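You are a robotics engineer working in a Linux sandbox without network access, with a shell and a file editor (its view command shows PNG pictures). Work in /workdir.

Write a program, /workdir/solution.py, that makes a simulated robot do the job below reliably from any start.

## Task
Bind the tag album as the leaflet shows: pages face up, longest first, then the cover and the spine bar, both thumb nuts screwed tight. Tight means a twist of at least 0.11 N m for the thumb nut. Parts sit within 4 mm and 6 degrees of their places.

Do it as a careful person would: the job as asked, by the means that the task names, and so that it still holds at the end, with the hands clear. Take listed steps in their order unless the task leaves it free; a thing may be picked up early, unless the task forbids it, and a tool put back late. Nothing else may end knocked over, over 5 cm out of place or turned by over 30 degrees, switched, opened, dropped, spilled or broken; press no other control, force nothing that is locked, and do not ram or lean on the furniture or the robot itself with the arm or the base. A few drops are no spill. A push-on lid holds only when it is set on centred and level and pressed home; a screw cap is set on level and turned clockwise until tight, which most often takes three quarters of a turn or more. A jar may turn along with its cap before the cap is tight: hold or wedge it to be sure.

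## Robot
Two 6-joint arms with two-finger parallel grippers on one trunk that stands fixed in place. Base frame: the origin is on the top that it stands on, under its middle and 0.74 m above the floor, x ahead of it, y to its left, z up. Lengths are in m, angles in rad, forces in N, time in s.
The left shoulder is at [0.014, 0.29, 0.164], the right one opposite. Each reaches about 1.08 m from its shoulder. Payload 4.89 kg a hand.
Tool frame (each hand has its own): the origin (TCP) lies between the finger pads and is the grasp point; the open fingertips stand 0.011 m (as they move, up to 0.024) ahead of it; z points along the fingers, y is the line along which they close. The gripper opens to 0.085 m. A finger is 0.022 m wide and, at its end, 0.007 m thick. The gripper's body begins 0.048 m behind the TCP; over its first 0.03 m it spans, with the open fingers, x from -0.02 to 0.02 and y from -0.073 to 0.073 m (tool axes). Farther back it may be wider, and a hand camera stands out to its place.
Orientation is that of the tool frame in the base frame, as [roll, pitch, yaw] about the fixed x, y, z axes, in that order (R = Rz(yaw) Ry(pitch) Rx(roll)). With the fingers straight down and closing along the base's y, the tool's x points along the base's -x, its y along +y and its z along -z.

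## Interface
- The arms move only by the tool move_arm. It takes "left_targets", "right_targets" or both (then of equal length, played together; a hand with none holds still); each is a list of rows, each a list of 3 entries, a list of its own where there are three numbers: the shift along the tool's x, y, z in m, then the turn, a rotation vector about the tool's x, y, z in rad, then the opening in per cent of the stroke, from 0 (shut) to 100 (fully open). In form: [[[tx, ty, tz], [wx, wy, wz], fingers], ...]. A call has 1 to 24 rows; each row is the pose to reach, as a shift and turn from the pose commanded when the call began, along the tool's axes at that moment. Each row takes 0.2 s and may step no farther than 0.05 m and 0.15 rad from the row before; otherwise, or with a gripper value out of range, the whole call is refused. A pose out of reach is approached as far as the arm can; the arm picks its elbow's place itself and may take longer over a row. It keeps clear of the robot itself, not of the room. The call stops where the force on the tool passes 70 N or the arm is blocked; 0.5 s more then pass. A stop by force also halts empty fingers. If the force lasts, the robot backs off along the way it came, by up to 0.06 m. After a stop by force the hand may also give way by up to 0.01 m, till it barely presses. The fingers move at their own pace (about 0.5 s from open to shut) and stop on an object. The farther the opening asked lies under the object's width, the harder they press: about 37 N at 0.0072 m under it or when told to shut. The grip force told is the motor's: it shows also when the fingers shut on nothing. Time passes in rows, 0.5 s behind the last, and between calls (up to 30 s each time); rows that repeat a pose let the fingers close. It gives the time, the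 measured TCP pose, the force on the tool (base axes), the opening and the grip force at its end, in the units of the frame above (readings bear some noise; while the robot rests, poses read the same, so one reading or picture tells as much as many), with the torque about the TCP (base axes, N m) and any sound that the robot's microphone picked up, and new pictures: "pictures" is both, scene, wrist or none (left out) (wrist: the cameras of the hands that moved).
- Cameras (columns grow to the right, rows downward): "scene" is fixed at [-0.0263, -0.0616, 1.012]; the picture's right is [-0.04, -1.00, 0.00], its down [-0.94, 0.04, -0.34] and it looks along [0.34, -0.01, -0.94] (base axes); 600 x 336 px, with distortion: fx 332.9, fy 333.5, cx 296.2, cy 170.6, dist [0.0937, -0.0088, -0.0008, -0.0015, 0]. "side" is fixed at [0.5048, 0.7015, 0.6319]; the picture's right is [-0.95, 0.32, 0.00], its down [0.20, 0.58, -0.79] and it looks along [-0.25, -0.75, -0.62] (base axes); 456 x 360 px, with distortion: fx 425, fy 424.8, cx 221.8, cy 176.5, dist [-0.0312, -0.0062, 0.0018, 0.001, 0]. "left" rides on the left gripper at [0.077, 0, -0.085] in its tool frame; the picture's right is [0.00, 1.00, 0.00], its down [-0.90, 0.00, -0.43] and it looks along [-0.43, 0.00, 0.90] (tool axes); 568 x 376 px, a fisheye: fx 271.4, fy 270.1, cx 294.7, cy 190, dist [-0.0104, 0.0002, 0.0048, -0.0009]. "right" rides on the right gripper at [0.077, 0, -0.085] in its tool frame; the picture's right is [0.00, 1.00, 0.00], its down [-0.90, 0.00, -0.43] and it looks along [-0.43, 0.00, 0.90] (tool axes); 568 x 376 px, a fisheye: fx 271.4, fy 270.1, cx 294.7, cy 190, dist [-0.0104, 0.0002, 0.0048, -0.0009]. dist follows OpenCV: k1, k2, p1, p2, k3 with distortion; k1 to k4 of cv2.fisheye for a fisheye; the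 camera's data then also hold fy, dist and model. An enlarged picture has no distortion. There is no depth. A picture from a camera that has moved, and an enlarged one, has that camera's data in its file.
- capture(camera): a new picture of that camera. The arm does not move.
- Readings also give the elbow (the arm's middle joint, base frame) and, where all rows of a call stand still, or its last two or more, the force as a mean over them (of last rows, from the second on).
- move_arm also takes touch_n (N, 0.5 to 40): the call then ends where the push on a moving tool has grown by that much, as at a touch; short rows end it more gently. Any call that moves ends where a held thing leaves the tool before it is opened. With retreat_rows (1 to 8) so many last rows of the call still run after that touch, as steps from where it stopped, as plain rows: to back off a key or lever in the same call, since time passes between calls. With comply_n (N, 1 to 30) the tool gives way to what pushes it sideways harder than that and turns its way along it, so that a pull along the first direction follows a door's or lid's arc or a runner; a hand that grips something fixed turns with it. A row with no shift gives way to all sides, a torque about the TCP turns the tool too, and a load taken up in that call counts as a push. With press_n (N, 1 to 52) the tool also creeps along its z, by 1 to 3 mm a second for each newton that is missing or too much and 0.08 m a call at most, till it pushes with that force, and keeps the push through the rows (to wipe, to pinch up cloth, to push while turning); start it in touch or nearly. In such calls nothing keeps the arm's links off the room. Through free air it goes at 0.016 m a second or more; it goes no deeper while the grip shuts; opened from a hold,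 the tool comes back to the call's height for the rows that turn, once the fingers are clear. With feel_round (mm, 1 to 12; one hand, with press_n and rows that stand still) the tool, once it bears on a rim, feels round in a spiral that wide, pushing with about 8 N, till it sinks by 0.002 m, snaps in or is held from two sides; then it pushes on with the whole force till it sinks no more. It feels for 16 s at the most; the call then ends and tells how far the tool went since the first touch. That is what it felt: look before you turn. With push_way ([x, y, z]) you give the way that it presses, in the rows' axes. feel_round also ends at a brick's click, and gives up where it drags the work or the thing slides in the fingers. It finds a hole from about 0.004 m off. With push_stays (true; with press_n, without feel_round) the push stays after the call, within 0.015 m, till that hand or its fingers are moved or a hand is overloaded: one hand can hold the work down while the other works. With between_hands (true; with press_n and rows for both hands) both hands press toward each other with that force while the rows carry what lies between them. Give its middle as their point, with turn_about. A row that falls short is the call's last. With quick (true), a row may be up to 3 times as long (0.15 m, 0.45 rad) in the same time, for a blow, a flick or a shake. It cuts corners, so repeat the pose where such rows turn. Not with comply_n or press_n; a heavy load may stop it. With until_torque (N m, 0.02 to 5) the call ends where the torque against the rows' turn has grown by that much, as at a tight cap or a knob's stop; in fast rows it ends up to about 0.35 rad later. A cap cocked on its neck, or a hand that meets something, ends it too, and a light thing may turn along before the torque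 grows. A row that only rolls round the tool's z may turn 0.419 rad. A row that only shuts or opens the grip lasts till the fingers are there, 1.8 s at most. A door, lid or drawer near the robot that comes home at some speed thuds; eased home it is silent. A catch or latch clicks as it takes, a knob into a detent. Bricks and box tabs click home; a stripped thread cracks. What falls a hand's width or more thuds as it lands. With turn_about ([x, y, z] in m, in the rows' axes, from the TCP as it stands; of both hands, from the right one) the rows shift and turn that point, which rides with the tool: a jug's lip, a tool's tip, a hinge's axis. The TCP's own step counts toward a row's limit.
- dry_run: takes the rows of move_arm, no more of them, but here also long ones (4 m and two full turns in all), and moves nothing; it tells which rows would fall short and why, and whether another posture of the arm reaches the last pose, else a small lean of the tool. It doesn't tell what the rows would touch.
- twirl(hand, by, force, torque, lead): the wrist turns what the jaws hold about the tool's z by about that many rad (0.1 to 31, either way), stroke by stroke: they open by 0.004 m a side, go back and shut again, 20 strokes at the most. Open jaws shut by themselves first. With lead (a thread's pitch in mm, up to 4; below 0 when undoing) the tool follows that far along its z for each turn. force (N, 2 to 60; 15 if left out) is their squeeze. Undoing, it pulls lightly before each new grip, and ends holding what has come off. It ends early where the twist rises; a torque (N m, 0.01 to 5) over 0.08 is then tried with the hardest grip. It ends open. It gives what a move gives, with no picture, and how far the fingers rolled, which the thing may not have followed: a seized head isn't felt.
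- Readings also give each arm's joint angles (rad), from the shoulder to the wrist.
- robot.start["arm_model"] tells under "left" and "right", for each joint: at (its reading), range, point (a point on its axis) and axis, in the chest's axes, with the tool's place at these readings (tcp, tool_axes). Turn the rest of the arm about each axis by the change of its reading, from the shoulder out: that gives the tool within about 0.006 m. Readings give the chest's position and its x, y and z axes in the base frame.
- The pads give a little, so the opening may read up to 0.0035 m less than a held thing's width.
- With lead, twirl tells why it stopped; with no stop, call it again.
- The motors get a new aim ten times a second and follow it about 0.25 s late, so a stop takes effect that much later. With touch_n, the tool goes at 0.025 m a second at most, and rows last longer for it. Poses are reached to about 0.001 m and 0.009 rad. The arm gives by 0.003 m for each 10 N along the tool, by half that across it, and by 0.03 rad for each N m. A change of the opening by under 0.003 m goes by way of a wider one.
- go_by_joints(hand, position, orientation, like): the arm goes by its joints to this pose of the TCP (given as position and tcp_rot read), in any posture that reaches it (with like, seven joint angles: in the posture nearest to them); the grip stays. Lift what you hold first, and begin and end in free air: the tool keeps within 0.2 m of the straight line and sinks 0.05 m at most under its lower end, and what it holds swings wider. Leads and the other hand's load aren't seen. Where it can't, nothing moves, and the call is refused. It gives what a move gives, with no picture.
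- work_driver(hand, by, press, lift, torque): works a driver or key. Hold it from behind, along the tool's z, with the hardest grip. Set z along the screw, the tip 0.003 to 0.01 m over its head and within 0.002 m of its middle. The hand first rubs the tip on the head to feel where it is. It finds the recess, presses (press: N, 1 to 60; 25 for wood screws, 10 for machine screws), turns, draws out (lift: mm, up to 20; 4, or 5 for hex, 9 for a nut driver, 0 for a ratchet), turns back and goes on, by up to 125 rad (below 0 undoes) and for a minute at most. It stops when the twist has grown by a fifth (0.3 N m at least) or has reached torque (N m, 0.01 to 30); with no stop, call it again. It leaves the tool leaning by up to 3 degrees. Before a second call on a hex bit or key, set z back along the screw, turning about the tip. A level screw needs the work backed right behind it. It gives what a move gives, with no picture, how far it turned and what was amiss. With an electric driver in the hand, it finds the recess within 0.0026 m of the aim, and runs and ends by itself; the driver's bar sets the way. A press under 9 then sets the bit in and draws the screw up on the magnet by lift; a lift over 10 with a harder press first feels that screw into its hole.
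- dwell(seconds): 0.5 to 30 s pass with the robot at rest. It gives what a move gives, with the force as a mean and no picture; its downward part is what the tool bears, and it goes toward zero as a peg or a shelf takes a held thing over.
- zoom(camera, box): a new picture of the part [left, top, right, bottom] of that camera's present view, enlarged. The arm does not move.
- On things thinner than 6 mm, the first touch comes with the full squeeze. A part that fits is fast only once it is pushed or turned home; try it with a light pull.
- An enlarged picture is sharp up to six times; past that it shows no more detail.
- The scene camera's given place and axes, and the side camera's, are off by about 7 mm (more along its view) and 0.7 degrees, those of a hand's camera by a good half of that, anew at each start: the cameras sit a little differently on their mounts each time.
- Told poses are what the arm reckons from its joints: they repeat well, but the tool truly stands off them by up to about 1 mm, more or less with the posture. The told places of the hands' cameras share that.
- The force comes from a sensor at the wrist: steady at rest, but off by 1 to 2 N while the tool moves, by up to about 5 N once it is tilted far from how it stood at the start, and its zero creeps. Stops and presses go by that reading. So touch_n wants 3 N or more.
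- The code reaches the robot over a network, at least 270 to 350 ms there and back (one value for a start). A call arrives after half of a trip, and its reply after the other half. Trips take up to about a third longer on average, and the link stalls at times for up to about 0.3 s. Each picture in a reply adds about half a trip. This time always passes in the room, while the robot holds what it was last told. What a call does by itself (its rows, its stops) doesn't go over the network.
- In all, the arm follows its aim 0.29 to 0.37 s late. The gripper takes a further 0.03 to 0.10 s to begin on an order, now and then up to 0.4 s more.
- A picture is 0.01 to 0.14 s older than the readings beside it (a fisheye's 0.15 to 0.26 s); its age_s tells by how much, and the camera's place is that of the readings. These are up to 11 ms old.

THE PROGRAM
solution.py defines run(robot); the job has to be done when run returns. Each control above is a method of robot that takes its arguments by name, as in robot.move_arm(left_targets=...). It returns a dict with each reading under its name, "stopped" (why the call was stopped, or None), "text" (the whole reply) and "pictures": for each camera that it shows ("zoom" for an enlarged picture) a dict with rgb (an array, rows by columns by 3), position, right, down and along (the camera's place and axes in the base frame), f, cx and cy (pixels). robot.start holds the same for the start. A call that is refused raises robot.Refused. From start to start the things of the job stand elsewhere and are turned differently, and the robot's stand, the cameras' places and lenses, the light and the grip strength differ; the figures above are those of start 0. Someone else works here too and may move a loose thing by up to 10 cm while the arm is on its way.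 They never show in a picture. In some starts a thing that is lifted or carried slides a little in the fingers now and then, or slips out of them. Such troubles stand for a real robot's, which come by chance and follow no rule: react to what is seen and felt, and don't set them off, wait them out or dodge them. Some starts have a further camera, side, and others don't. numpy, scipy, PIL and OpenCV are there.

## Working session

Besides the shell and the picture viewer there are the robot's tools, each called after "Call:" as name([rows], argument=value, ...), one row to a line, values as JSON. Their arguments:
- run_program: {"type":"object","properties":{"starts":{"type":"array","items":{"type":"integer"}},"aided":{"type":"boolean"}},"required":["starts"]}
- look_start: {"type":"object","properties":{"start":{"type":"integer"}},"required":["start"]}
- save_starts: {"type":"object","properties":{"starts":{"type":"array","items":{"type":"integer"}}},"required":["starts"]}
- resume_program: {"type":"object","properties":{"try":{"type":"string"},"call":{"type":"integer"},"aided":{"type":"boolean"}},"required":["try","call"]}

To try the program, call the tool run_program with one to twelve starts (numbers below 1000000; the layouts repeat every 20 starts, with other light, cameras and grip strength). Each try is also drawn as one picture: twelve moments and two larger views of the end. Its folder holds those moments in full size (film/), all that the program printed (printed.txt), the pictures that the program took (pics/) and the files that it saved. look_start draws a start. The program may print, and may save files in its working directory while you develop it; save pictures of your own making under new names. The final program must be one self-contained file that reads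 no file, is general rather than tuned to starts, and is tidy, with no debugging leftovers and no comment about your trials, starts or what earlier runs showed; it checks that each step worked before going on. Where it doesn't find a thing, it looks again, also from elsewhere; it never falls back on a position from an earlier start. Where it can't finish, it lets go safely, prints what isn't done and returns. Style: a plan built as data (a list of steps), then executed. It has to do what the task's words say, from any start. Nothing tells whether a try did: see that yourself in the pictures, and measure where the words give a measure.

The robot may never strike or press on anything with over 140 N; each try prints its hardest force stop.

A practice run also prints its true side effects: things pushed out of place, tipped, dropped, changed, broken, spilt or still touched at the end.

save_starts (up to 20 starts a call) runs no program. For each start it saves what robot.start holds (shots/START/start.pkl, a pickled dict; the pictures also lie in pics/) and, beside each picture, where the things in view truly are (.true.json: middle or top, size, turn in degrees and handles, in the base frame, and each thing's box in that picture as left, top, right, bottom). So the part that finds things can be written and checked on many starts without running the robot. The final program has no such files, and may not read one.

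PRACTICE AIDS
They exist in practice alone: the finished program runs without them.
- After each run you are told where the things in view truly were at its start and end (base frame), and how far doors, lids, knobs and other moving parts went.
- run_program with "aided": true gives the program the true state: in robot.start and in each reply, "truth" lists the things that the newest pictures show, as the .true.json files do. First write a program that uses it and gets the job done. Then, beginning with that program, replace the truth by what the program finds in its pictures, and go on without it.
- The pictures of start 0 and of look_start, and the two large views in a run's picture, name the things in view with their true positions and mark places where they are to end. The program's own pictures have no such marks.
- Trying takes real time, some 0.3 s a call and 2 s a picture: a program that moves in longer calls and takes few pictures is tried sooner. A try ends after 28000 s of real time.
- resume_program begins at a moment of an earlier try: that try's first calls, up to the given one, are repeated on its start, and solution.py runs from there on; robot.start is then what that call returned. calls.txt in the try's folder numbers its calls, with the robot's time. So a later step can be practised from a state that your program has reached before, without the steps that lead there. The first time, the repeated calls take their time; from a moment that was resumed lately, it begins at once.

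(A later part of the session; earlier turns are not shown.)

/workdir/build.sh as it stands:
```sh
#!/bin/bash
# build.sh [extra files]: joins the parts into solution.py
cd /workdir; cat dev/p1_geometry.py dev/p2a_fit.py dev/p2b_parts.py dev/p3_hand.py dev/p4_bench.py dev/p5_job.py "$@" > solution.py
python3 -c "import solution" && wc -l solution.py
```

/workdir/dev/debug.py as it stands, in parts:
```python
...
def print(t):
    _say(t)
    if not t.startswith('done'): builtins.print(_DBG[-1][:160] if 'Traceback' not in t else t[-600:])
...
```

```bash
cd /workdir && ./build.sh && awk 'length>120' solution.py; mkdir -p keep/d12 && cp dev/p*.py keep/d12/ && cp solution.py keep/solution_055.py && diff keep/solution_046.py solution.py
```

```text
1707 solution.py
801c801,810
<         self.travel(Pose(np.array([0.45, 0.2 * self.side, 0.55]), fingers_down(np.pi)))
---
>         self.wait_aloft(inward=False)
> 
>     @property
>     def swung_in(self):
>         return self.side * self.pose.p[1] < 0.15
> 
>     def wait_aloft(self, inward):
>         """Moves along high over the bench. Inward, its shoulder is turned out of the gap beside the mast."""
>         x, y = (0.28, -0.08) if inward else (0.45, 0.2)
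>         self.travel(Pose(np.array([x, y * self.side, 0.55]), fingers_down(np.pi)))
1005a1015,1016
>         if self.other.swung_in:
>             self.other.wait_aloft(inward=False)
1097a1109
>                     pose = Pose(view.on_plane(pose.p - view.camera.p, max(pose.p[2], NUT_HEIGHT / 2)), pose.R)
1503c1515,1518
<                 grasp = grasp.shifted(max(ground + 0.0015 - lowest, 0) * UP)
---
>                 raised = max(ground + 0.0015 - lowest, 0)
>                 if upright and raised > 0.005:      # the fingertips would only catch its rounded top
>                     continue
>                 grasp = grasp.shifted(raised * UP)
1507c1522
<                 cost += 0.5 * abs(lean) + 60 * abs(shift) + self.roll_cost(grasp)
---
>                 cost += 0.5 * abs(lean) + 60 * abs(shift) + 150 * upright * raised + self.roll_cost(grasp)
1510a1526,1531
>     def gain_room(self, corner):
>         """For a nut in a tight corner, the fingers are narrowed and the other arm turns its shoulder away."""
>         self.hand.set_fingers(NUT_OPENING)
>         if corner[0] < OPEN_BENCH and self.other.side * corner[1] > 0:
>             self.other.wait_aloft(inward=True)
> 
1516a1538,1540
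>             if not poses:
>                 self.gain_room(nut.pose.p)
>                 poses = self.choose_grasp(self.nut_grasps(nut), NUT_OPENING, nut)
```

Call:
run_program(starts=[19400,19509,19617,19715,19810,19906,20001,20108,20213,20316,20400,20517])

```text
start 19400: the program ran to its end; ended at 977 s after 419 calls; force stops 0; side effects: none; picture: runs/055_start19400/film.png
truly, at the start (base frame, m): album page middle [0.205, -0.17, 0.019], turned -90.0 degrees; album page middle [0.305, 0.26, 0.019], turned -90.0 degrees; album page middle [0.405, -0.17, 0.019], turned -90.0 degrees; album page middle [0.205, 0.26, 0.019], turned -90.0 degrees; album page middle [0.305, -0.17, 0.019], turned -90.0 degrees; album page middle [0.405, 0.26, 0.019], turned -90.0 degrees; album cover middle [0.39, 0.045, 0.019], turned -90.0 degrees; spine bar middle [0.195, 0.095, 0.019], turned 0.0 degrees; thumb nut middle [0.221, -0.05, 0.015], turned 7.0 degrees; tag album leaflet middle [0.57, 0.045, 0.133], turned -90.0 degrees; orange paper pad middle [0.585, -0.47, 0.013], turned -89.0 degrees; green paper pad middle [0.585, -0.3, 0.008], turned -89.0 degrees; white paper pad middle [0.585, 0.39, 0.015], turned -91.0 degrees; tag album board middle [0.305, 0.045, 0.009], turned -90.0 degrees; album back middle [0.275, 0.045, 0.031], turned -90.0 degrees
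truly, at the end (base frame, m): album page middle [0.275, 0.049, 0.016], turned -90.0 degrees; album page middle [0.275, 0.054, 0.02], turned -90.0 degrees; album page middle [0.275, 0.06, 0.024], turned -90.0 degrees; album page middle [0.275, 0.064, 0.028], turned -90.0 degrees; album page middle [0.275, 0.069, 0.032], turned -91.0 degrees; album page middle [0.276, 0.074, 0.036], turned -90.0 degrees; album cover middle [0.275, 0.08, 0.04], turned -90.0 degrees; spine bar middle [0.275, 0.117, 0.044], turned -90.0 degrees; thumb nut middle [0.257, 0.117, 0.053], turned 120.0 degrees; thumb nut middle [0.293, 0.117, 0.053], turned -5.0 degrees; green paper pad middle [0.585, -0.3, 0.008], turned -89.0 degrees; tag album leaflet middle [0.57, 0.045, 0.133], turned -90.0 degrees; tag album board middle [0.305, 0.045, 0.009], turned -90.0 degrees; album back middle [0.275, 0.044, 0.031], turned -90.0 degrees; orange paper pad middle [0.585, -0.47, 0.013], turned -89.0 degrees
done: make room for one hand to work
done: calibrate the right hand's camera
done: find the parts
done: measure the back with the right hand
done: calibrate the left hand's camera
done: measure the back with the left hand
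done: put page 1 on the posts
done: put page 2 on the posts
done: put page 3 on the posts
done: put page 4 on the posts
done: put page 5 on the posts
done: put page 6 on the posts
done: put the cover on
done: put the spine bar on
done: screw the first nut tight
done: screw the second nut tight
done: check the first nut again
done: take the hand away

start 19509: the program ran to its end; ended at 946 s after 616 calls; force stops 0; side effects: none; picture: runs/055_start19509/film.png
truly, at the start (base frame, m): album page middle [0.205, -0.17, 0.019], turned -90.0 degrees; album page middle [0.305, 0.26, 0.019], turned -90.0 degrees; album page middle [0.405, -0.17, 0.019], turned -90.0 degrees; album page middle [0.205, 0.26, 0.019], turned -90.0 degrees; album page middle [0.305, -0.17, 0.019], turned -90.0 degrees; album page middle [0.405, 0.26, 0.019], turned -90.0 degrees; album cover middle [0.39, 0.045, 0.019], turned -90.0 degrees; spine bar middle [0.195, 0.095, 0.019], turned 0.0 degrees; thumb nut middle [0.248, 0.166, 0.015], turned -37.0 degrees; thumb nut middle [0.089, 0.009, 0.007], turned -154.0 degrees; green paper pad middle [0.585, -0.3, 0.008], turned -90.0 degrees; tag album leaflet middle [0.572, 0.029, 0.133], turned -90.0 degrees; orange paper pad middle [0.585, -0.47, 0.013], turned -89.0 degrees; tag album board middle [0.305, 0.045, 0.009], turned -90.0 degrees; white paper pad middle [0.585, 0.39, 0.015], turned -91.0 degrees; album back middle [0.275, 0.045, 0.031], turned -90.0 degrees
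truly, at the end (base frame, m): album page middle [0.276, 0.049, 0.016], turned -90.0 degrees; album page middle [0.276, 0.054, 0.02], turned -90.0 degrees; album page middle [0.276, 0.06, 0.024], turned -89.0 degrees; album page middle [0.276, 0.064, 0.028], turned -89.0 degrees; album page middle [0.276, 0.07, 0.032], turned -89.0 degrees; album page middle [0.276, 0.075, 0.036], turned -89.0 degrees; album cover middle [0.276, 0.08, 0.04], turned -89.0 degrees; spine bar middle [0.275, 0.117, 0.044], turned -90.0 degrees; thumb nut middle [0.294, 0.117, 0.053], turned 137.0 degrees; thumb nut middle [0.007, -0.019, 0.007], turned -145.0 degrees; tag album leaflet middle [0.572, 0.029, 0.133], turned -90.0 degrees; tag album board middle [0.305, 0.045, 0.009], turned -90.0 degrees; album back middle [0.275, 0.045, 0.031], turned -90.0 degrees; white paper pad middle [0.585, 0.39, 0.015], turned -91.0 degrees
done: make room for one hand to work
done: calibrate the right hand's camera
done: find the parts
done: measure the back with the right hand
done: calibrate the left hand's camera
done: measure the back with the left hand
done: put page 1 on the posts
done: put page 2 on the posts
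done: put page 3 on the posts
done: put page 4 on the posts
done: put page 5 on the posts
done: put page 6 on the posts
done: put the cover on
done: put the spine bar on
done: screw the first nut tight
trouble (screw the second nut tight): the nut is no longer where it was
trouble (screw the second nut tight): no loose nut is to be found
trouble (screw the second nut tight): no loose nut is to be found
trouble (screw the second nut tight): no loose nut is to be found
trouble (screw the second nut tight): no loose nut is to be found
trouble (screw the second nut tight): the left hand did not get to [0.4 0.2 0.3]: out of reach
trouble (screw the second nut tight): no loose nut is to be found
trouble (screw the second nut tight): no loose nut is to be found
trouble (screw the second nut tight): no loose nut is to be found
trouble (screw the second nut tight): no loose nut is to be found
NOT DONE: screw the second nut tight; check the first nut again; take the hand away
done: let go
trouble (take the hand away): the left hand did not get to [0.4 0.2 0.3]: out of reach
done: take the hand away

start 19617: the program ran to its end; ended at 891 s after 412 calls; force stops 0; side effects: none; picture: runs/055_start19617/film.png
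truly, at the start (base frame, m): album page middle [0.255, -0.22, 0.019], turned -90.0 degrees; album page middle [0.355, 0.21, 0.019], turned -90.0 degrees; album page middle [0.455, -0.22, 0.019], turned -90.0 degrees; album page middle [0.255, 0.21, 0.019], turned -90.0 degrees; album page middle [0.355, -0.22, 0.019], turned -90.0 degrees; album page middle [0.455, 0.21, 0.019], turned -90.0 degrees; album cover middle [0.44, -0.005, 0.019], turned -90.0 degrees; spine bar middle [0.245, 0.045, 0.019], turned 0.0 degrees; thumb nut middle [0.096, -0.005, 0.007], turned -20.0 degrees; thumb nut middle [0.087, 0.062, 0.007], turned -108.0 degrees; tag album leaflet middle [0.62, -0.005, 0.133], turned -90.0 degrees; green paper pad middle [0.635, -0.35, 0.008], turned -89.0 degrees; orange paper pad middle [0.635, -0.52, 0.013], turned -89.0 degrees; tag album board middle [0.355, -0.005, 0.009], turned -90.0 degrees; album back middle [0.325, -0.005, 0.031], turned -90.0 degrees; white paper pad middle [0.635, 0.34, 0.015], turned -91.0 degrees
truly, at the end (base frame, m): album page middle [0.325, 0.001, 0.016], turned -90.0 degrees; album page middle [0.324, 0.006, 0.02], turned -90.0 degrees; album page middle [0.325, 0.011, 0.024], turned -91.0 degrees; album page middle [0.324, 0.016, 0.028], turned -91.0 degrees; album page middle [0.325, 0.021, 0.032], turned -90.0 degrees; album page middle [0.325, 0.026, 0.036], turned -90.0 degrees; album cover middle [0.325, 0.031, 0.04], turned -90.0 degrees; spine bar middle [0.325, 0.069, 0.044], turned -90.0 degrees; thumb nut middle [0.343, 0.068, 0.053], turned -179.0 degrees; thumb nut middle [0.307, 0.069, 0.053], turned 123.0 degrees; tag album board middle [0.355, -0.005, 0.009], turned -90.0 degrees; album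 back middle [0.325, -0.004, 0.031], turned -90.0 degrees; tag album leaflet middle [0.62, -0.005, 0.133], turned -90.0 degrees; green paper pad middle [0.635, -0.35, 0.008], turned -89.0 degrees
done: make room for one hand to work
done: calibrate the right hand's camera
done: find the parts
done: measure the back with the right hand
done: calibrate the left hand's camera
done: measure the back with the left hand
trouble (put page 1 on the posts): the part slipped out of the fingers
done: put page 1 on the posts
done: put page 2 on the posts
done: put page 3 on the posts
done: put page 4 on the posts
done: put page 5 on the posts
done: put page 6 on the posts
done: put the cover on
done: put the spine bar on
done: screw the first nut tight
done: screw the second nut tight
done: check the first nut again
done: take the hand away

start 19715: the program ran to its end; ended at 913 s after 453 calls; force stops 0; side effects: none; picture: runs/055_start19715/film.png
truly, at the start (base frame, m): album page middle [0.205, -0.12, 0.019], turned -90.0 degrees; album page middle [0.305, 0.31, 0.019], turned -90.0 degrees; album page middle [0.405, -0.12, 0.019], turned -90.0 degrees; album page middle [0.205, 0.31, 0.019], turned -90.0 degrees; album page middle [0.305, -0.12, 0.019], turned -90.0 degrees; album page middle [0.405, 0.31, 0.019], turned -90.0 degrees; album cover middle [0.39, 0.095, 0.019], turned -90.0 degrees; spine bar middle [0.195, 0.145, 0.019], turned 0.0 degrees; thumb nut middle [0.131, 0.177, 0.009], turned -131.0 degrees; thumb nut middle [0.095, 0.105, 0.007], turned 31.0 degrees; tag album leaflet middle [0.57, 0.095, 0.133], turned -90.0 degrees; green paper pad middle [0.585, -0.25, 0.008], turned -90.0 degrees; white paper pad middle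 [0.585, 0.44, 0.015], turned -91.0 degrees; orange paper pad middle [0.585, -0.42, 0.013], turned -89.0 degrees; tag album board middle [0.305, 0.095, 0.009], turned -90.0 degrees; album back middle [0.275, 0.095, 0.031], turned -90.0 degrees
truly, at the end (base frame, m): album page middle [0.276, 0.101, 0.016], turned -90.0 degrees; album page middle [0.276, 0.106, 0.02], turned -90.0 degrees; album page middle [0.275, 0.111, 0.024], turned -90.0 degrees; album page middle [0.276, 0.116, 0.028], turned -90.0 degrees; album page middle [0.275, 0.12, 0.032], turned -90.0 degrees; album page middle [0.276, 0.126, 0.036], turned -90.0 degrees; album cover middle [0.275, 0.131, 0.04], turned -90.0 degrees; spine bar middle [0.275, 0.169, 0.044], turned -90.0 degrees; thumb nut middle [0.258, 0.169, 0.053], turned 1.0 degrees; thumb nut middle [0.294, 0.169, 0.053], turned -13.0 degrees; green paper pad middle [0.585, -0.25, 0.008], turned -90.0 degrees; tag album leaflet middle [0.57, 0.095, 0.133], turned -90.0 degrees; orange paper pad middle [0.585, -0.42, 0.013], turned -89.0 degrees; tag album board middle [0.305, 0.095, 0.009], turned -90.0 degrees; album back middle [0.275, 0.096, 0.031], turned -90.0 degrees
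done: make room for one hand to work
done: calibrate the right hand's camera
done: find the parts
done: measure the back with the right hand
done: calibrate the left hand's camera
done: measure the back with the left hand
done: put page 1 on the posts
done: put page 2 on the posts
done: put page 3 on the posts
done: put page 4 on the posts
done: put page 5 on the posts
done: put page 6 on the posts
done: put the cover on
done: put the spine bar on
done: screw the first nut tight
done: screw the second nut tight
done: check the first nut again
done: take the hand away

start 19810: the program ran to its end; ended at 983 s after 500 calls; force stops 0; side effects: none; picture: runs/055_start19810/film.png
truly, at the start (base frame, m): album page middle [0.255, -0.12, 0.019], turned -90.0 degrees; album page middle [0.355, 0.31, 0.019], turned -90.0 degrees; album page middle [0.455, -0.12, 0.019], turned -90.0 degrees; album page middle [0.255, 0.31, 0.019], turned -90.0 degrees; album page middle [0.355, -0.12, 0.019], turned -90.0 degrees; album page middle [0.455, 0.31, 0.019], turned -90.0 degrees; album cover middle [0.44, 0.095, 0.019], turned -90.0 degrees; spine bar middle [0.245, 0.145, 0.019], turned 0.0 degrees; thumb nut middle [0.444, 0.225, 0.015], turned -48.0 degrees; thumb nut middle [0.182, 0.174, 0.009], turned -95.0 degrees; green paper pad middle [0.635, -0.25, 0.008], turned -89.0 degrees; orange paper pad middle [0.635, -0.42, 0.013], turned -89.0 degrees; white paper pad middle [0.635, 0.44, 0.015], turned -91.0 degrees; tag album leaflet middle [0.62, 0.095, 0.133], turned -90.0 degrees; blue paper pad middle [0.635, 0.61, 0.011], turned -91.0 degrees
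truly, at the end (base frame, m): album page middle [0.325, 0.1, 0.016], turned -90.0 degrees; album page middle [0.325, 0.105, 0.02], turned -90.0 degrees; album page middle [0.326, 0.11, 0.024], turned -90.0 degrees; album page middle [0.326, 0.115, 0.028], turned -90.0 degrees; album page middle [0.325, 0.12, 0.032], turned -90.0 degrees; album page middle [0.325, 0.125, 0.036], turned -90.0 degrees; album cover middle [0.325, 0.13, 0.04], turned -90.0 degrees; spine bar middle [0.325, 0.168, 0.044], turned -90.0 degrees; thumb nut middle [0.343, 0.168, 0.053], turned -72.0 degrees; thumb nut middle [0.307, 0.168, 0.053], turned 83.0 degrees; green paper pad middle [0.635, -0.25, 0.008], turned -89.0 degrees; tag album board middle [0.355, 0.095, 0.009], turned -90.0 degrees; album back middle [0.325, 0.095, 0.031], turned -90.0 degrees; tag album leaflet middle [0.62, 0.095, 0.133], turned -90.0 degrees; orange paper pad middle [0.635, -0.42, 0.013], turned -89.0 degrees
done: make room for one hand to work
done: calibrate the right hand's camera
done: find the parts
done: measure the back with the right hand
done: calibrate the left hand's camera
done: measure the back with the left hand
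done: put page 1 on the posts
done: put page 2 on the posts
done: put page 3 on the posts
done: put page 4 on the posts
done: put page 5 on the posts
done: put page 6 on the posts
done: put the cover on
done: put the spine bar on
done: screw the first nut tight
trouble (screw the second nut tight): the nut is no longer where it was
done: screw the second nut tight
done: check the first nut again
done: take the hand away

start 19906: the program ran to its end; ended at 850 s after 379 calls; force stops 0; side effects: none; picture: runs/055_start19906/film.png
truly, at the start (base frame, m): album page middle [0.255, -0.12, 0.019], turned -90.0 degrees; album page middle [0.355, 0.31, 0.019], turned -90.0 degrees; album page middle [0.455, -0.12, 0.019], turned -90.0 degrees; album page middle [0.255, 0.31, 0.019], turned -90.0 degrees; album page middle [0.355, -0.12, 0.019], turned -90.0 degrees; album page middle [0.455, 0.31, 0.019], turned -90.0 degrees; album cover middle [0.44, 0.095, 0.019], turned -90.0 degrees; spine bar middle [0.245, 0.145, 0.019], turned 0.0 degrees; thumb nut middle [0.156, 0.169, 0.007], turned -85.0 degrees; thumb nut middle [0.185, -0.011, 0.01], turned -40.0 degrees; tag album leaflet middle [0.62, 0.095, 0.133], turned -90.0 degrees; green paper pad middle [0.635, -0.25, 0.008], turned -90.0 degrees; white paper pad middle [0.635, 0.44, 0.015], turned -91.0 degrees; orange paper pad middle [0.635, -0.42, 0.013], turned -89.0 degrees; tag album board middle [0.355, 0.095, 0.009], turned -90.0 degrees; album back middle [0.325, 0.095, 0.031], turned -90.0 degrees
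truly, at the end (base frame, m): album page middle [0.326, 0.099, 0.016], turned -90.0 degrees; album page middle [0.326, 0.104, 0.02], turned -90.0 degrees; album page middle [0.326, 0.109, 0.024], turned -90.0 degrees; album page middle [0.325, 0.114, 0.028], turned -90.0 degrees; album page middle [0.326, 0.119, 0.032], turned -90.0 degrees; album page middle [0.325, 0.124, 0.036], turned -90.0 degrees; album cover middle [0.325, 0.129, 0.04], turned -90.0 degrees; spine bar middle [0.325, 0.167, 0.044], turned -90.0 degrees; thumb nut middle [0.308, 0.167, 0.053], turned -126.0 degrees; thumb nut middle [0.344, 0.167, 0.053], turned 57.0 degrees; green paper pad middle [0.635, -0.25, 0.008], turned -90.0 degrees; tag album board middle [0.355, 0.095, 0.009], turned -90.0 degrees; album back middle [0.325, 0.094, 0.031], turned -90.0 degrees; tag album leaflet middle [0.62, 0.095, 0.133], turned -90.0 degrees; orange paper pad middle [0.635, -0.42, 0.013], turned -89.0 degrees
done: make room for one hand to work
done: calibrate the right hand's camera
done: find the parts
done: measure the back with the right hand
done: calibrate the left hand's camera
done: measure the back with the left hand
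done: put page 1 on the posts
done: put page 2 on the posts
done: put page 3 on the posts
done: put page 4 on the posts
done: put page 5 on the posts
done: put page 6 on the posts
done: put the cover on
done: put the spine bar on
done: screw the first nut tight
done: screw the second nut tight
done: check the first nut again
done: take the hand away

start 20001: the program ran to its end; ended at 917 s after 395 calls; force stops 0; side effects: none; picture: runs/055_start20001/film.png
truly, at the start (base frame, m): album page middle [0.255, -0.12, 0.019], turned -90.0 degrees; album page middle [0.355, 0.31, 0.019], turned -90.0 degrees; album page middle [0.455, -0.12, 0.019], turned -90.0 degrees; album page middle [0.255, 0.31, 0.019], turned -90.0 degrees; album page middle [0.355, -0.12, 0.019], turned -90.0 degrees; album page middle [0.455, 0.31, 0.019], turned -90.0 degrees; album cover middle [0.44, 0.095, 0.019], turned -90.0 degrees; spine bar middle [0.245, 0.145, 0.019], turned 0.0 degrees; thumb nut middle [0.134, -0.035, 0.007], turned 129.0 degrees; thumb nut middle [0.161, -0.108, 0.007], turned -83.0 degrees; tag album leaflet middle [0.62, 0.095, 0.133], turned -90.0 degrees; green paper pad middle [0.635, -0.25, 0.008], turned -89.0 degrees; orange paper pad middle [0.635, -0.42, 0.013], turned -89.0 degrees; tag album board middle [0.355, 0.095, 0.009], turned -90.0 degrees; album back middle [0.325, 0.095, 0.031], turned -90.0 degrees; white paper pad middle [0.635, 0.44, 0.015], turned -91.0 degrees
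truly, at the end (base frame, m): album page middle [0.326, 0.101, 0.016], turned -90.0 degrees; album page middle [0.326, 0.106, 0.02], turned -90.0 degrees; album page middle [0.327, 0.111, 0.024], turned -89.0 degrees; album page middle [0.327, 0.116, 0.028], turned -89.0 degrees; album page middle [0.326, 0.12, 0.032], turned -90.0 degrees; album page middle [0.327, 0.126, 0.036], turned -89.0 degrees; album cover middle [0.326, 0.131, 0.04], turned -89.0 degrees; spine bar middle [0.326, 0.169, 0.044], turned -90.0 degrees; thumb nut middle [0.344, 0.169, 0.053], turned -131.0 degrees; thumb nut middle [0.308, 0.169, 0.053], turned -76.0 degrees; green paper pad middle [0.635, -0.25, 0.008], turned -89.0 degrees; tag album board middle [0.355, 0.095, 0.009], turned -90.0 degrees; album back middle [0.325, 0.096, 0.031], turned -90.0 degrees; tag album leaflet middle [0.62, 0.095, 0.133], turned -90.0 degrees; orange paper pad middle [0.635, -0.42, 0.013], turned -89.0 degrees
done: make room for one hand to work
done: calibrate the right hand's camera
done: find the parts
done: measure the back with the right hand
done: calibrate the left hand's camera
done: measure the back with the left hand
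done: put page 1 on the posts
done: put page 2 on the posts
done: put page 3 on the posts
done: put page 4 on the posts
done: put page 5 on the posts
done: put page 6 on the posts
done: put the cover on
done: put the spine bar on
done: screw the first nut tight
done: screw the second nut tight
done: check the first nut again
done: take the hand away

start 20108: the program ran to its end; ended at 804 s after 332 calls; force stops 0; side effects: none; picture: runs/055_start20108/film.png
truly, at the start (base frame, m): album page middle [0.255, -0.12, 0.019], turned -90.0 degrees; album page middle [0.355, 0.31, 0.019], turned -90.0 degrees; album page middle [0.455, -0.12, 0.019], turned -90.0 degrees; album page middle [0.255, 0.31, 0.019], turned -90.0 degrees; album page middle [0.355, -0.12, 0.019], turned -90.0 degrees; album page middle [0.455, 0.31, 0.019], turned -90.0 degrees; album cover middle [0.44, 0.095, 0.019], turned -90.0 degrees; spine bar middle [0.245, 0.145, 0.019], turned 0.0 degrees; thumb nut middle [0.124, 0.032, 0.007], turned -7.0 degrees; thumb nut middle [0.226, 0.091, 0.015], turned -8.0 degrees; tag album leaflet middle [0.62, 0.095, 0.133], turned -90.0 degrees; green paper pad middle [0.635, -0.25, 0.008], turned -90.0 degrees; orange paper pad middle [0.635, -0.42, 0.013], turned -89.0 degrees; tag album board middle [0.355, 0.095, 0.009], turned -90.0 degrees; album back middle [0.325, 0.095, 0.031], turned -90.0 degrees; white paper pad middle [0.635, 0.44, 0.015], turned -91.0 degrees
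truly, at the end (base frame, m): album page middle [0.325, 0.1, 0.016], turned -90.0 degrees; album page middle [0.326, 0.105, 0.02], turned -90.0 degrees; album page middle [0.326, 0.11, 0.024], turned -90.0 degrees; album page middle [0.326, 0.115, 0.028], turned -90.0 degrees; album page middle [0.327, 0.12, 0.032], turned -89.0 degrees; album page middle [0.327, 0.125, 0.036], turned -89.0 degrees; album cover middle [0.327, 0.13, 0.04], turned -89.0 degrees; spine bar middle [0.326, 0.168, 0.044], turned -90.0 degrees; thumb nut middle [0.308, 0.168, 0.053], turned 51.0 degrees; thumb nut middle [0.344, 0.168, 0.053], turned -52.0 degrees; green paper pad middle [0.635, -0.25, 0.008], turned -90.0 degrees; tag album board middle [0.355, 0.095, 0.009], turned -90.0 degrees; album back middle [0.325, 0.095, 0.031], turned -90.0 degrees; tag album leaflet middle [0.62, 0.095, 0.133], turned -90.0 degrees; orange paper pad middle [0.635, -0.42, 0.013], turned -89.0 degrees
done: make room for one hand to work
done: calibrate the right hand's camera
done: find the parts
done: measure the back with the right hand
done: calibrate the left hand's camera
done: measure the back with the left hand
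done: put page 1 on the posts
done: put page 2 on the posts
done: put page 3 on the posts
done: put page 4 on the posts
done: put page 5 on the posts
done: put page 6 on the posts
done: put the cover on
done: put the spine bar on
done: screw the first nut tight
done: screw the second nut tight
done: check the first nut again
done: take the hand away

start 20213: the program ran to its end; ended at 900 s after 391 calls; force stops 0; side effects: none; picture: runs/055_start20213/film.png
truly, at the start (base frame, m): album page middle [0.255, -0.12, 0.019], turned -90.0 degrees; album page middle [0.355, 0.31, 0.019], turned -90.0 degrees; album page middle [0.455, -0.12, 0.019], turned -90.0 degrees; album page middle [0.255, 0.31, 0.019], turned -90.0 degrees; album page middle [0.355, -0.12, 0.019], turned -90.0 degrees; album page middle [0.455, 0.31, 0.019], turned -90.0 degrees; album cover middle [0.44, 0.095, 0.019], turned -90.0 degrees; spine bar middle [0.245, 0.145, 0.019], turned 0.0 degrees; thumb nut middle [0.211, 0.041, 0.015], turned -14.0 degrees; thumb nut middle [0.152, 0.031, 0.007], turned 46.0 degrees; tag album leaflet middle [0.62, 0.095, 0.133], turned -90.0 degrees; orange paper pad middle [0.635, -0.42, 0.013], turned -89.0 degrees; green paper pad middle [0.635, -0.25, 0.008], turned -89.0 degrees; tag album board middle [0.355, 0.095, 0.009], turned -90.0 degrees; album back middle [0.325, 0.095, 0.031], turned -90.0 degrees; white paper pad middle [0.635, 0.44, 0.015], turned -91.0 degrees
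truly, at the end (base frame, m): album page middle [0.326, 0.099, 0.016], turned -90.0 degrees; album page middle [0.326, 0.105, 0.02], turned -90.0 degrees; album page middle [0.326, 0.11, 0.024], turned -90.0 degrees; album page middle [0.325, 0.115, 0.028], turned -90.0 degrees; album page middle [0.325, 0.119, 0.032], turned -90.0 degrees; album page middle [0.325, 0.124, 0.036], turned -90.0 degrees; album cover middle [0.325, 0.129, 0.04], turned -90.0 degrees; spine bar middle [0.325, 0.167, 0.044], turned -90.0 degrees; thumb nut middle [0.344, 0.167, 0.053], turned -42.0 degrees; thumb nut middle [0.308, 0.168, 0.053], turned 126.0 degrees; green paper pad middle [0.635, -0.25, 0.008], turned -89.0 degrees; album back middle [0.325, 0.094, 0.031], turned -90.0 degrees; tag album board middle [0.355, 0.095, 0.009], turned -90.0 degrees; tag album leaflet middle [0.62, 0.095, 0.133], turned -90.0 degrees; orange paper pad middle [0.635, -0.42, 0.013], turned -89.0 degrees
done: make room for one hand to work
done: calibrate the right hand's camera
done: find the parts
done: measure the back with the right hand
done: calibrate the left hand's camera
done: measure the back with the left hand
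done: put page 1 on the posts
done: put page 2 on the posts
done: put page 3 on the posts
done: put page 4 on the posts
done: put page 5 on the posts
done: put page 6 on the posts
done: put the cover on
done: put the spine bar on
done: screw the first nut tight
done: screw the second nut tight
done: check the first nut again
done: take the hand away

start 20316: the program ran to its end; ended at 877 s after 376 calls; force stops 0; side effects: none; picture: runs/055_start20316/film.png
truly, at the start (base frame, m): album page middle [0.255, -0.12, 0.019], turned -90.0 degrees; album page middle [0.355, 0.31, 0.019], turned -90.0 degrees; album page middle [0.455, -0.12, 0.019], turned -90.0 degrees; album page middle [0.255, 0.31, 0.019], turned -90.0 degrees; album page middle [0.355, -0.12, 0.019], turned -90.0 degrees; album page middle [0.455, 0.31, 0.019], turned -90.0 degrees; album cover middle [0.44, 0.095, 0.019], turned -90.0 degrees; spine bar middle [0.245, 0.145, 0.019], turned 0.0 degrees; thumb nut middle [0.377, -0.215, 0.015], turned 97.0 degrees; thumb nut middle [0.199, 0.327, 0.015], turned 152.0 degrees; tag album leaflet middle [0.62, 0.095, 0.133], turned -90.0 degrees; orange paper pad middle [0.635, -0.42, 0.013], turned -89.0 degrees; green paper pad middle [0.635, -0.25, 0.008], turned -90.0 degrees; tag album board middle [0.355, 0.095, 0.009], turned -90.0 degrees; album back middle [0.325, 0.095, 0.031], turned -90.0 degrees; white paper pad middle [0.635, 0.44, 0.015], turned -91.0 degrees
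truly, at the end (base frame, m): album page middle [0.324, 0.1, 0.016], turned -90.0 degrees; album page middle [0.325, 0.105, 0.02], turned -90.0 degrees; album page middle [0.325, 0.11, 0.024], turned -90.0 degrees; album page middle [0.325, 0.115, 0.028], turned -90.0 degrees; album page middle [0.325, 0.119, 0.032], turned -90.0 degrees; album page middle [0.325, 0.125, 0.036], turned -90.0 degrees; album cover middle [0.325, 0.13, 0.04], turned -90.0 degrees; spine bar middle [0.325, 0.167, 0.044], turned -89.0 degrees; thumb nut middle [0.343, 0.167, 0.053], turned 45.0 degrees; thumb nut middle [0.307, 0.168, 0.053], turned 115.0 degrees; green paper pad middle [0.635, -0.25, 0.008], turned -90.0 degrees; tag album board middle [0.355, 0.095, 0.009], turned -90.0 degrees; album back middle [0.325, 0.094, 0.031], turned -90.0 degrees; tag album leaflet middle [0.62, 0.095, 0.133], turned -90.0 degrees; orange paper pad middle [0.635, -0.42, 0.013], turned -89.0 degrees
done: make room for one hand to work
done: calibrate the right hand's camera
done: find the parts
done: measure the back with the right hand
done: calibrate the left hand's camera
done: measure the back with the left hand
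done: put page 1 on the posts
done: put page 2 on the posts
done: put page 3 on the posts
done: put page 4 on the posts
done: put page 5 on the posts
done: put page 6 on the posts
done: put the cover on
done: put the spine bar on
done: screw the first nut tight
done: screw the second nut tight
done: check the first nut again
done: take the hand away

start 20400: the program ran to its end; ended at 958 s after 427 calls; force stops 0; side effects: none; picture: runs/055_start20400/film.png
truly, at the start (base frame, m): album page middle [0.205, -0.17, 0.019], turned -90.0 degrees; album page middle [0.305, 0.26, 0.019], turned -90.0 degrees; album page middle [0.405, -0.17, 0.019], turned -90.0 degrees; album page middle [0.205, 0.26, 0.019], turned -90.0 degrees; album page middle [0.305, -0.17, 0.019], turned -90.0 degrees; album page middle [0.405, 0.26, 0.019], turned -90.0 degrees; album cover middle [0.39, 0.045, 0.019], turned -90.0 degrees; spine bar middle [0.195, 0.095, 0.019], turned 0.0 degrees; thumb nut middle [0.057, 0.08, 0.007], turned 95.0 degrees; thumb nut middle [0.221, -0.05, 0.015], turned 7.0 degrees; tag album leaflet middle [0.57, 0.045, 0.133], turned -90.0 degrees; orange paper pad middle [0.585, -0.47, 0.013], turned -89.0 degrees; green paper pad middle [0.585, -0.3, 0.008], turned -89.0 degrees; tag album board middle [0.305, 0.045, 0.009], turned -90.0 degrees; album back middle [0.275, 0.045, 0.031], turned -90.0 degrees; white paper pad middle [0.585, 0.39, 0.015], turned -91.0 degrees
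truly, at the end (base frame, m): album page middle [0.275, 0.05, 0.016], turned -90.0 degrees; album page middle [0.275, 0.055, 0.02], turned -90.0 degrees; album page middle [0.276, 0.06, 0.024], turned -90.0 degrees; album page middle [0.276, 0.065, 0.028], turned -90.0 degrees; album page middle [0.276, 0.07, 0.032], turned -90.0 degrees; album page middle [0.275, 0.075, 0.036], turned -90.0 degrees; album cover middle [0.276, 0.08, 0.04], turned -90.0 degrees; spine bar middle [0.275, 0.118, 0.044], turned -90.0 degrees; thumb nut middle [0.257, 0.118, 0.053], turned 114.0 degrees; thumb nut middle [0.293, 0.118, 0.053], turned -24.0 degrees; green paper pad middle [0.585, -0.3, 0.008], turned -89.0 degrees; tag album leaflet middle [0.57, 0.045, 0.133], turned -90.0 degrees; tag album board middle [0.305, 0.045, 0.009], turned -90.0 degrees; album back middle [0.275, 0.045, 0.031], turned -90.0 degrees; orange paper pad middle [0.585, -0.47, 0.013], turned -89.0 degrees
done: make room for one hand to work
done: calibrate the right hand's camera
done: find the parts
done: measure the back with the right hand
done: calibrate the left hand's camera
done: measure the back with the left hand
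done: put page 1 on the posts
done: put page 2 on the posts
done: put page 3 on the posts
done: put page 4 on the posts
done: put page 5 on the posts
done: put page 6 on the posts
done: put the cover on
done: put the spine bar on
done: screw the first nut tight
done: screw the second nut tight
done: check the first nut again
done: take the hand away

start 20517: the program ran to its end; ended at 938 s after 438 calls; force stops 0; side effects: none; picture: runs/055_start20517/film.png
truly, at the start (base frame, m): album page middle [0.255, -0.22, 0.019], turned -90.0 degrees; album page middle [0.355, 0.21, 0.019], turned -90.0 degrees; album page middle [0.455, -0.22, 0.019], turned -90.0 degrees; album page middle [0.255, 0.21, 0.019], turned -90.0 degrees; album page middle [0.355, -0.22, 0.019], turned -90.0 degrees; album page middle [0.455, 0.21, 0.019], turned -90.0 degrees; album cover middle [0.44, -0.005, 0.019], turned -90.0 degrees; spine bar middle [0.245, 0.045, 0.019], turned 0.0 degrees; thumb nut middle [0.096, -0.005, 0.007], turned -20.0 degrees; thumb nut middle [0.087, 0.062, 0.007], turned -108.0 degrees; tag album leaflet middle [0.62, -0.005, 0.133], turned -90.0 degrees; orange paper pad middle [0.635, -0.52, 0.013], turned -89.0 degrees; green paper pad middle [0.635, -0.35, 0.008], turned -89.0 degrees; tag album board middle [0.355, -0.005, 0.009], turned -90.0 degrees; album back middle [0.325, -0.005, 0.031], turned -90.0 degrees; white paper pad middle [0.635, 0.34, 0.015], turned -91.0 degrees
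truly, at the end (base frame, m): album page middle [0.325, -0.001, 0.016], turned -90.0 degrees; album page middle [0.325, 0.004, 0.02], turned -90.0 degrees; album page middle [0.325, 0.01, 0.024], turned -90.0 degrees; album page middle [0.324, 0.015, 0.028], turned -90.0 degrees; album page middle [0.324, 0.02, 0.032], turned -90.0 degrees; album page middle [0.324, 0.025, 0.036], turned -90.0 degrees; album cover middle [0.324, 0.03, 0.04], turned -90.0 degrees; spine bar middle [0.324, 0.068, 0.044], turned -90.0 degrees; thumb nut middle [0.342, 0.068, 0.053], turned -119.0 degrees; thumb nut middle [0.306, 0.068, 0.053], turned 138.0 degrees; album back middle [0.324, -0.005, 0.031], turned -90.0 degrees; tag album board middle [0.355, -0.005, 0.009], turned -90.0 degrees; tag album leaflet middle [0.62, -0.005, 0.133], turned -90.0 degrees; green paper pad middle [0.635, -0.35, 0.008], turned -89.0 degrees
done: make room for one hand to work
done: calibrate the right hand's camera
done: find the parts
done: measure the back with the right hand
done: calibrate the left hand's camera
done: measure the back with the left hand
done: put page 1 on the posts
done: put page 2 on the posts
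done: put page 3 on the posts
done: put page 4 on the posts
done: put page 5 on the posts
done: put page 6 on the posts
done: put the cover on
done: put the spine bar on
done: screw the first nut tight
done: screw the second nut tight
done: check the first nut again
done: take the hand away
```

```bash
cd /workdir && cmp solution.py keep/solution_055.py && echo same && wc -l solution.py && python -c "import ast;ast.parse(open('solution.py').read());print('ok')" && ls runs | tail -14 && cat runs/055_start19509/printed.txt | tail -40
```

```text
same
1707 solution.py
ok
053_start19000
054_start19000
055_start19400
055_start19509
055_start19617
055_start19715
055_start19810
055_start19906
055_start20001
055_start20108
055_start20213
055_start20316
055_start20400
055_start20517
done: make room for one hand to work
done: calibrate the right hand's camera
done: find the parts
done: measure the back with the right hand
done: calibrate the left hand's camera
done: measure the back with the left hand
done: put page 1 on the posts
done: put page 2 on the posts
done: put page 3 on the posts
done: put page 4 on the posts
done: put page 5 on the posts
done: put page 6 on the posts
done: put the cover on
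done: put the spine bar on
done: screw the first nut tight
trouble (screw the second nut tight): the nut is no longer where it was
trouble (screw the second nut tight): no loose nut is to be found
trouble (screw the second nut tight): no loose nut is to be found
trouble (screw the second nut tight): no loose nut is to be found
trouble (screw the second nut tight): no loose nut is to be found
trouble (screw the second nut tight): the left hand did not get to [0.4 0.2 0.3]: out of reach
trouble (screw the second nut tight): no loose nut is to be found
trouble (screw the second nut tight): no loose nut is to be found
trouble (screw the second nut tight): no loose nut is to be found
trouble (screw the second nut tight): no loose nut is to be found
NOT DONE: screw the second nut tight; check the first nut again; take the hand away
done: let go
trouble (take the hand away): the left hand did not get to [0.4 0.2 0.3]: out of reach
done: take the hand away
```

View /workdir/runs/055_start19509/film.png

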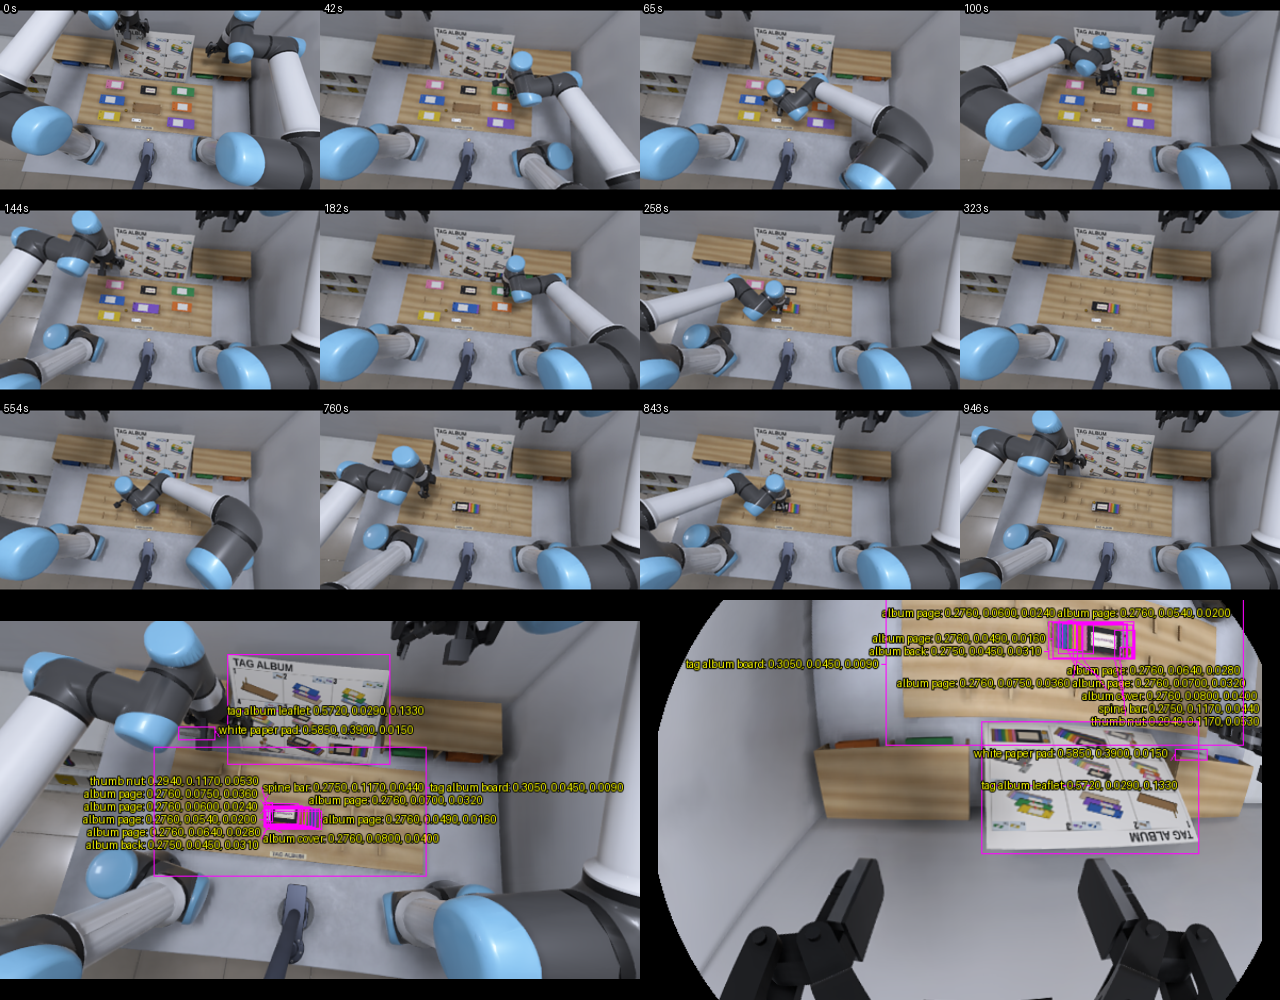

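```bash
cd /workdir && grep -nE "open\(|np\.load|pickle|imread|imwrite|\.save\(|truth|import " solution.py; echo ---; grep -niE "#.*(start [0-9]|trial|earlier run|debug|todo|tried)" solution.py; echo ---; sed -n 1,30p solution.py; echo ...; tail -75 solution.py; echo ---; for d in runs/055_*; do echo $d; grep -E "trouble|NOT DONE" $d/printed.txt | sort | uniq -c; done
```

```text
8:from dataclasses import dataclass
9:from functools import cached_property
10:from itertools import chain, product
12:import cv2
13:import numpy as np
14:from scipy.optimize import least_squares
15:from scipy.spatial.transform import Rotation
---
---
"""Binds the tag album: the pages longest first, the cover, the spine bar and two thumb nuts.

Whichever hand is better placed does the work while the other waits high above it. Each hand's
camera is first calibrated on a label. Every part is then measured by fitting a model of its edges
to enlarged pictures: where it lies, again in the fingers, and once more where it has been put.
The steps are listed in PLAN at the end; one that runs into trouble is taken up again from a fresh look.
"""
from dataclasses import dataclass
from functools import cached_property
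from itertools import chain, product

import cv2
import numpy as np
from scipy.optimize import least_squares
from scipy.spatial.transform import Rotation

MM = 0.001
UP = np.array([0.0, 0.0, 1.0])


# ---------------------------------------------------------------- geometry

def unit(vector):
    return vector / np.linalg.norm(vector, axis=-1, keepdims=True)


def turn(rotvec):
    return Rotation.from_rotvec(rotvec).as_matrix()


...

    # the end, and after trouble

    def withdraw(self):
        self.hand.stand_by()

    def free_hand(self):
        """Puts down what the hand holds, notes where a lost part fell, and goes up."""
        hand = self.hand
        try:
            if hand.holding and isinstance(self.load, Nut):
                self.stand_nut_up()
            elif hand.holding:
                self.put_plate_back()
        except Trouble as trouble:
            print(f"the part could not be put back: {trouble}")
            if hand.holding:
                hand.line(hand.aim.at_height(0.015), step=0.004, touch_n=3)
        if self.load:
            lost = self.load
            self.let_go()
            lost.pose = lost.pose.at_height(min(lost.pose.p[2], 0.02))
        elif hand.pose.p[2] < TRANSIT - 2 * MM:
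            hand.set_fingers(min(hand.width + PLAY, STROKE))
            hand.line(hand.aim.backed_off(max(CARRY_FLOOR + tip_depth(0) - hand.pose.p[2], 0)))
        if hand.pose.p[2] < TRANSIT - 2 * MM:
            hand.line(hand.aim.at_height(TRANSIT))

    def recover(self):
        self.free_hand()
        if self.hand.back_height:
            self.locate_album()


ATTEMPTS = 10
PLAN = [
    ("make room for one hand to work", Job.make_room, ()),
    ("calibrate the right hand's camera", Job.calibrate, ("right",)),
    ("find the parts", Job.survey, ()),
    ("measure the back with the right hand", Job.measure_back, ()),
    ("calibrate the left hand's camera", Job.calibrate, ("left",)),
    ("measure the back with the left hand", Job.measure_back, ()),
    *[(f"put page {index + 1} on the posts", Job.stack, (index,)) for index in range(PAGES)],
    ("put the cover on", Job.stack, (PAGES,)),
    ("put the spine bar on", Job.stack, (PAGES + 1,)),
    ("screw the first nut tight", Job.fasten, (POSTS[0],)),
    ("screw the second nut tight", Job.fasten, (POSTS[1],)),
    ("check the first nut again", Job.fasten, (POSTS[0],)),
    ("take the hand away", Job.withdraw, ()),
]


def carry_out(job, title, step, arguments):
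    """Tries one step until it works; tells whether it did."""
    job.doubts = 0
    for attempt in range(ATTEMPTS):
        try:
            if attempt:
                job.recover()
            step(job, *arguments)
            print(f"done: {title}")
            return True
        except (Trouble, cv2.error, np.linalg.LinAlgError) as trouble:
            print(f"trouble ({title}): {trouble}")
    return False


def run(robot):
    job = Job(robot)
    for number, (title, step, arguments) in enumerate(PLAN):
        if not carry_out(job, title, step, arguments):
            print("NOT DONE: " + "; ".join(title for title, _, _ in PLAN[number:]))
            if carry_out(job, "let go", Job.free_hand, ()):
                carry_out(job, *PLAN[-1])
            return
---
runs/055_start19400
runs/055_start19509
      1 NOT DONE: screw the second nut tight; check the first nut again; take the hand away
      8 trouble (screw the second nut tight): no loose nut is to be found
      1 trouble (screw the second nut tight): the left hand did not get to [0.4 0.2 0.3]: out of reach
      1 trouble (screw the second nut tight): the nut is no longer where it was
      1 trouble (take the hand away): the left hand did not get to [0.4 0.2 0.3]: out of reach
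runs/055_start19617
      1 trouble (put page 1 on the posts): the part slipped out of the fingers
runs/055_start19715
runs/055_start19810
      1 trouble (screw the second nut tight): the nut is no longer where it was
runs/055_start19906
runs/055_start20001
runs/055_start20108
runs/055_start20213
runs/055_start20316
runs/055_start20400
runs/055_start20517
```

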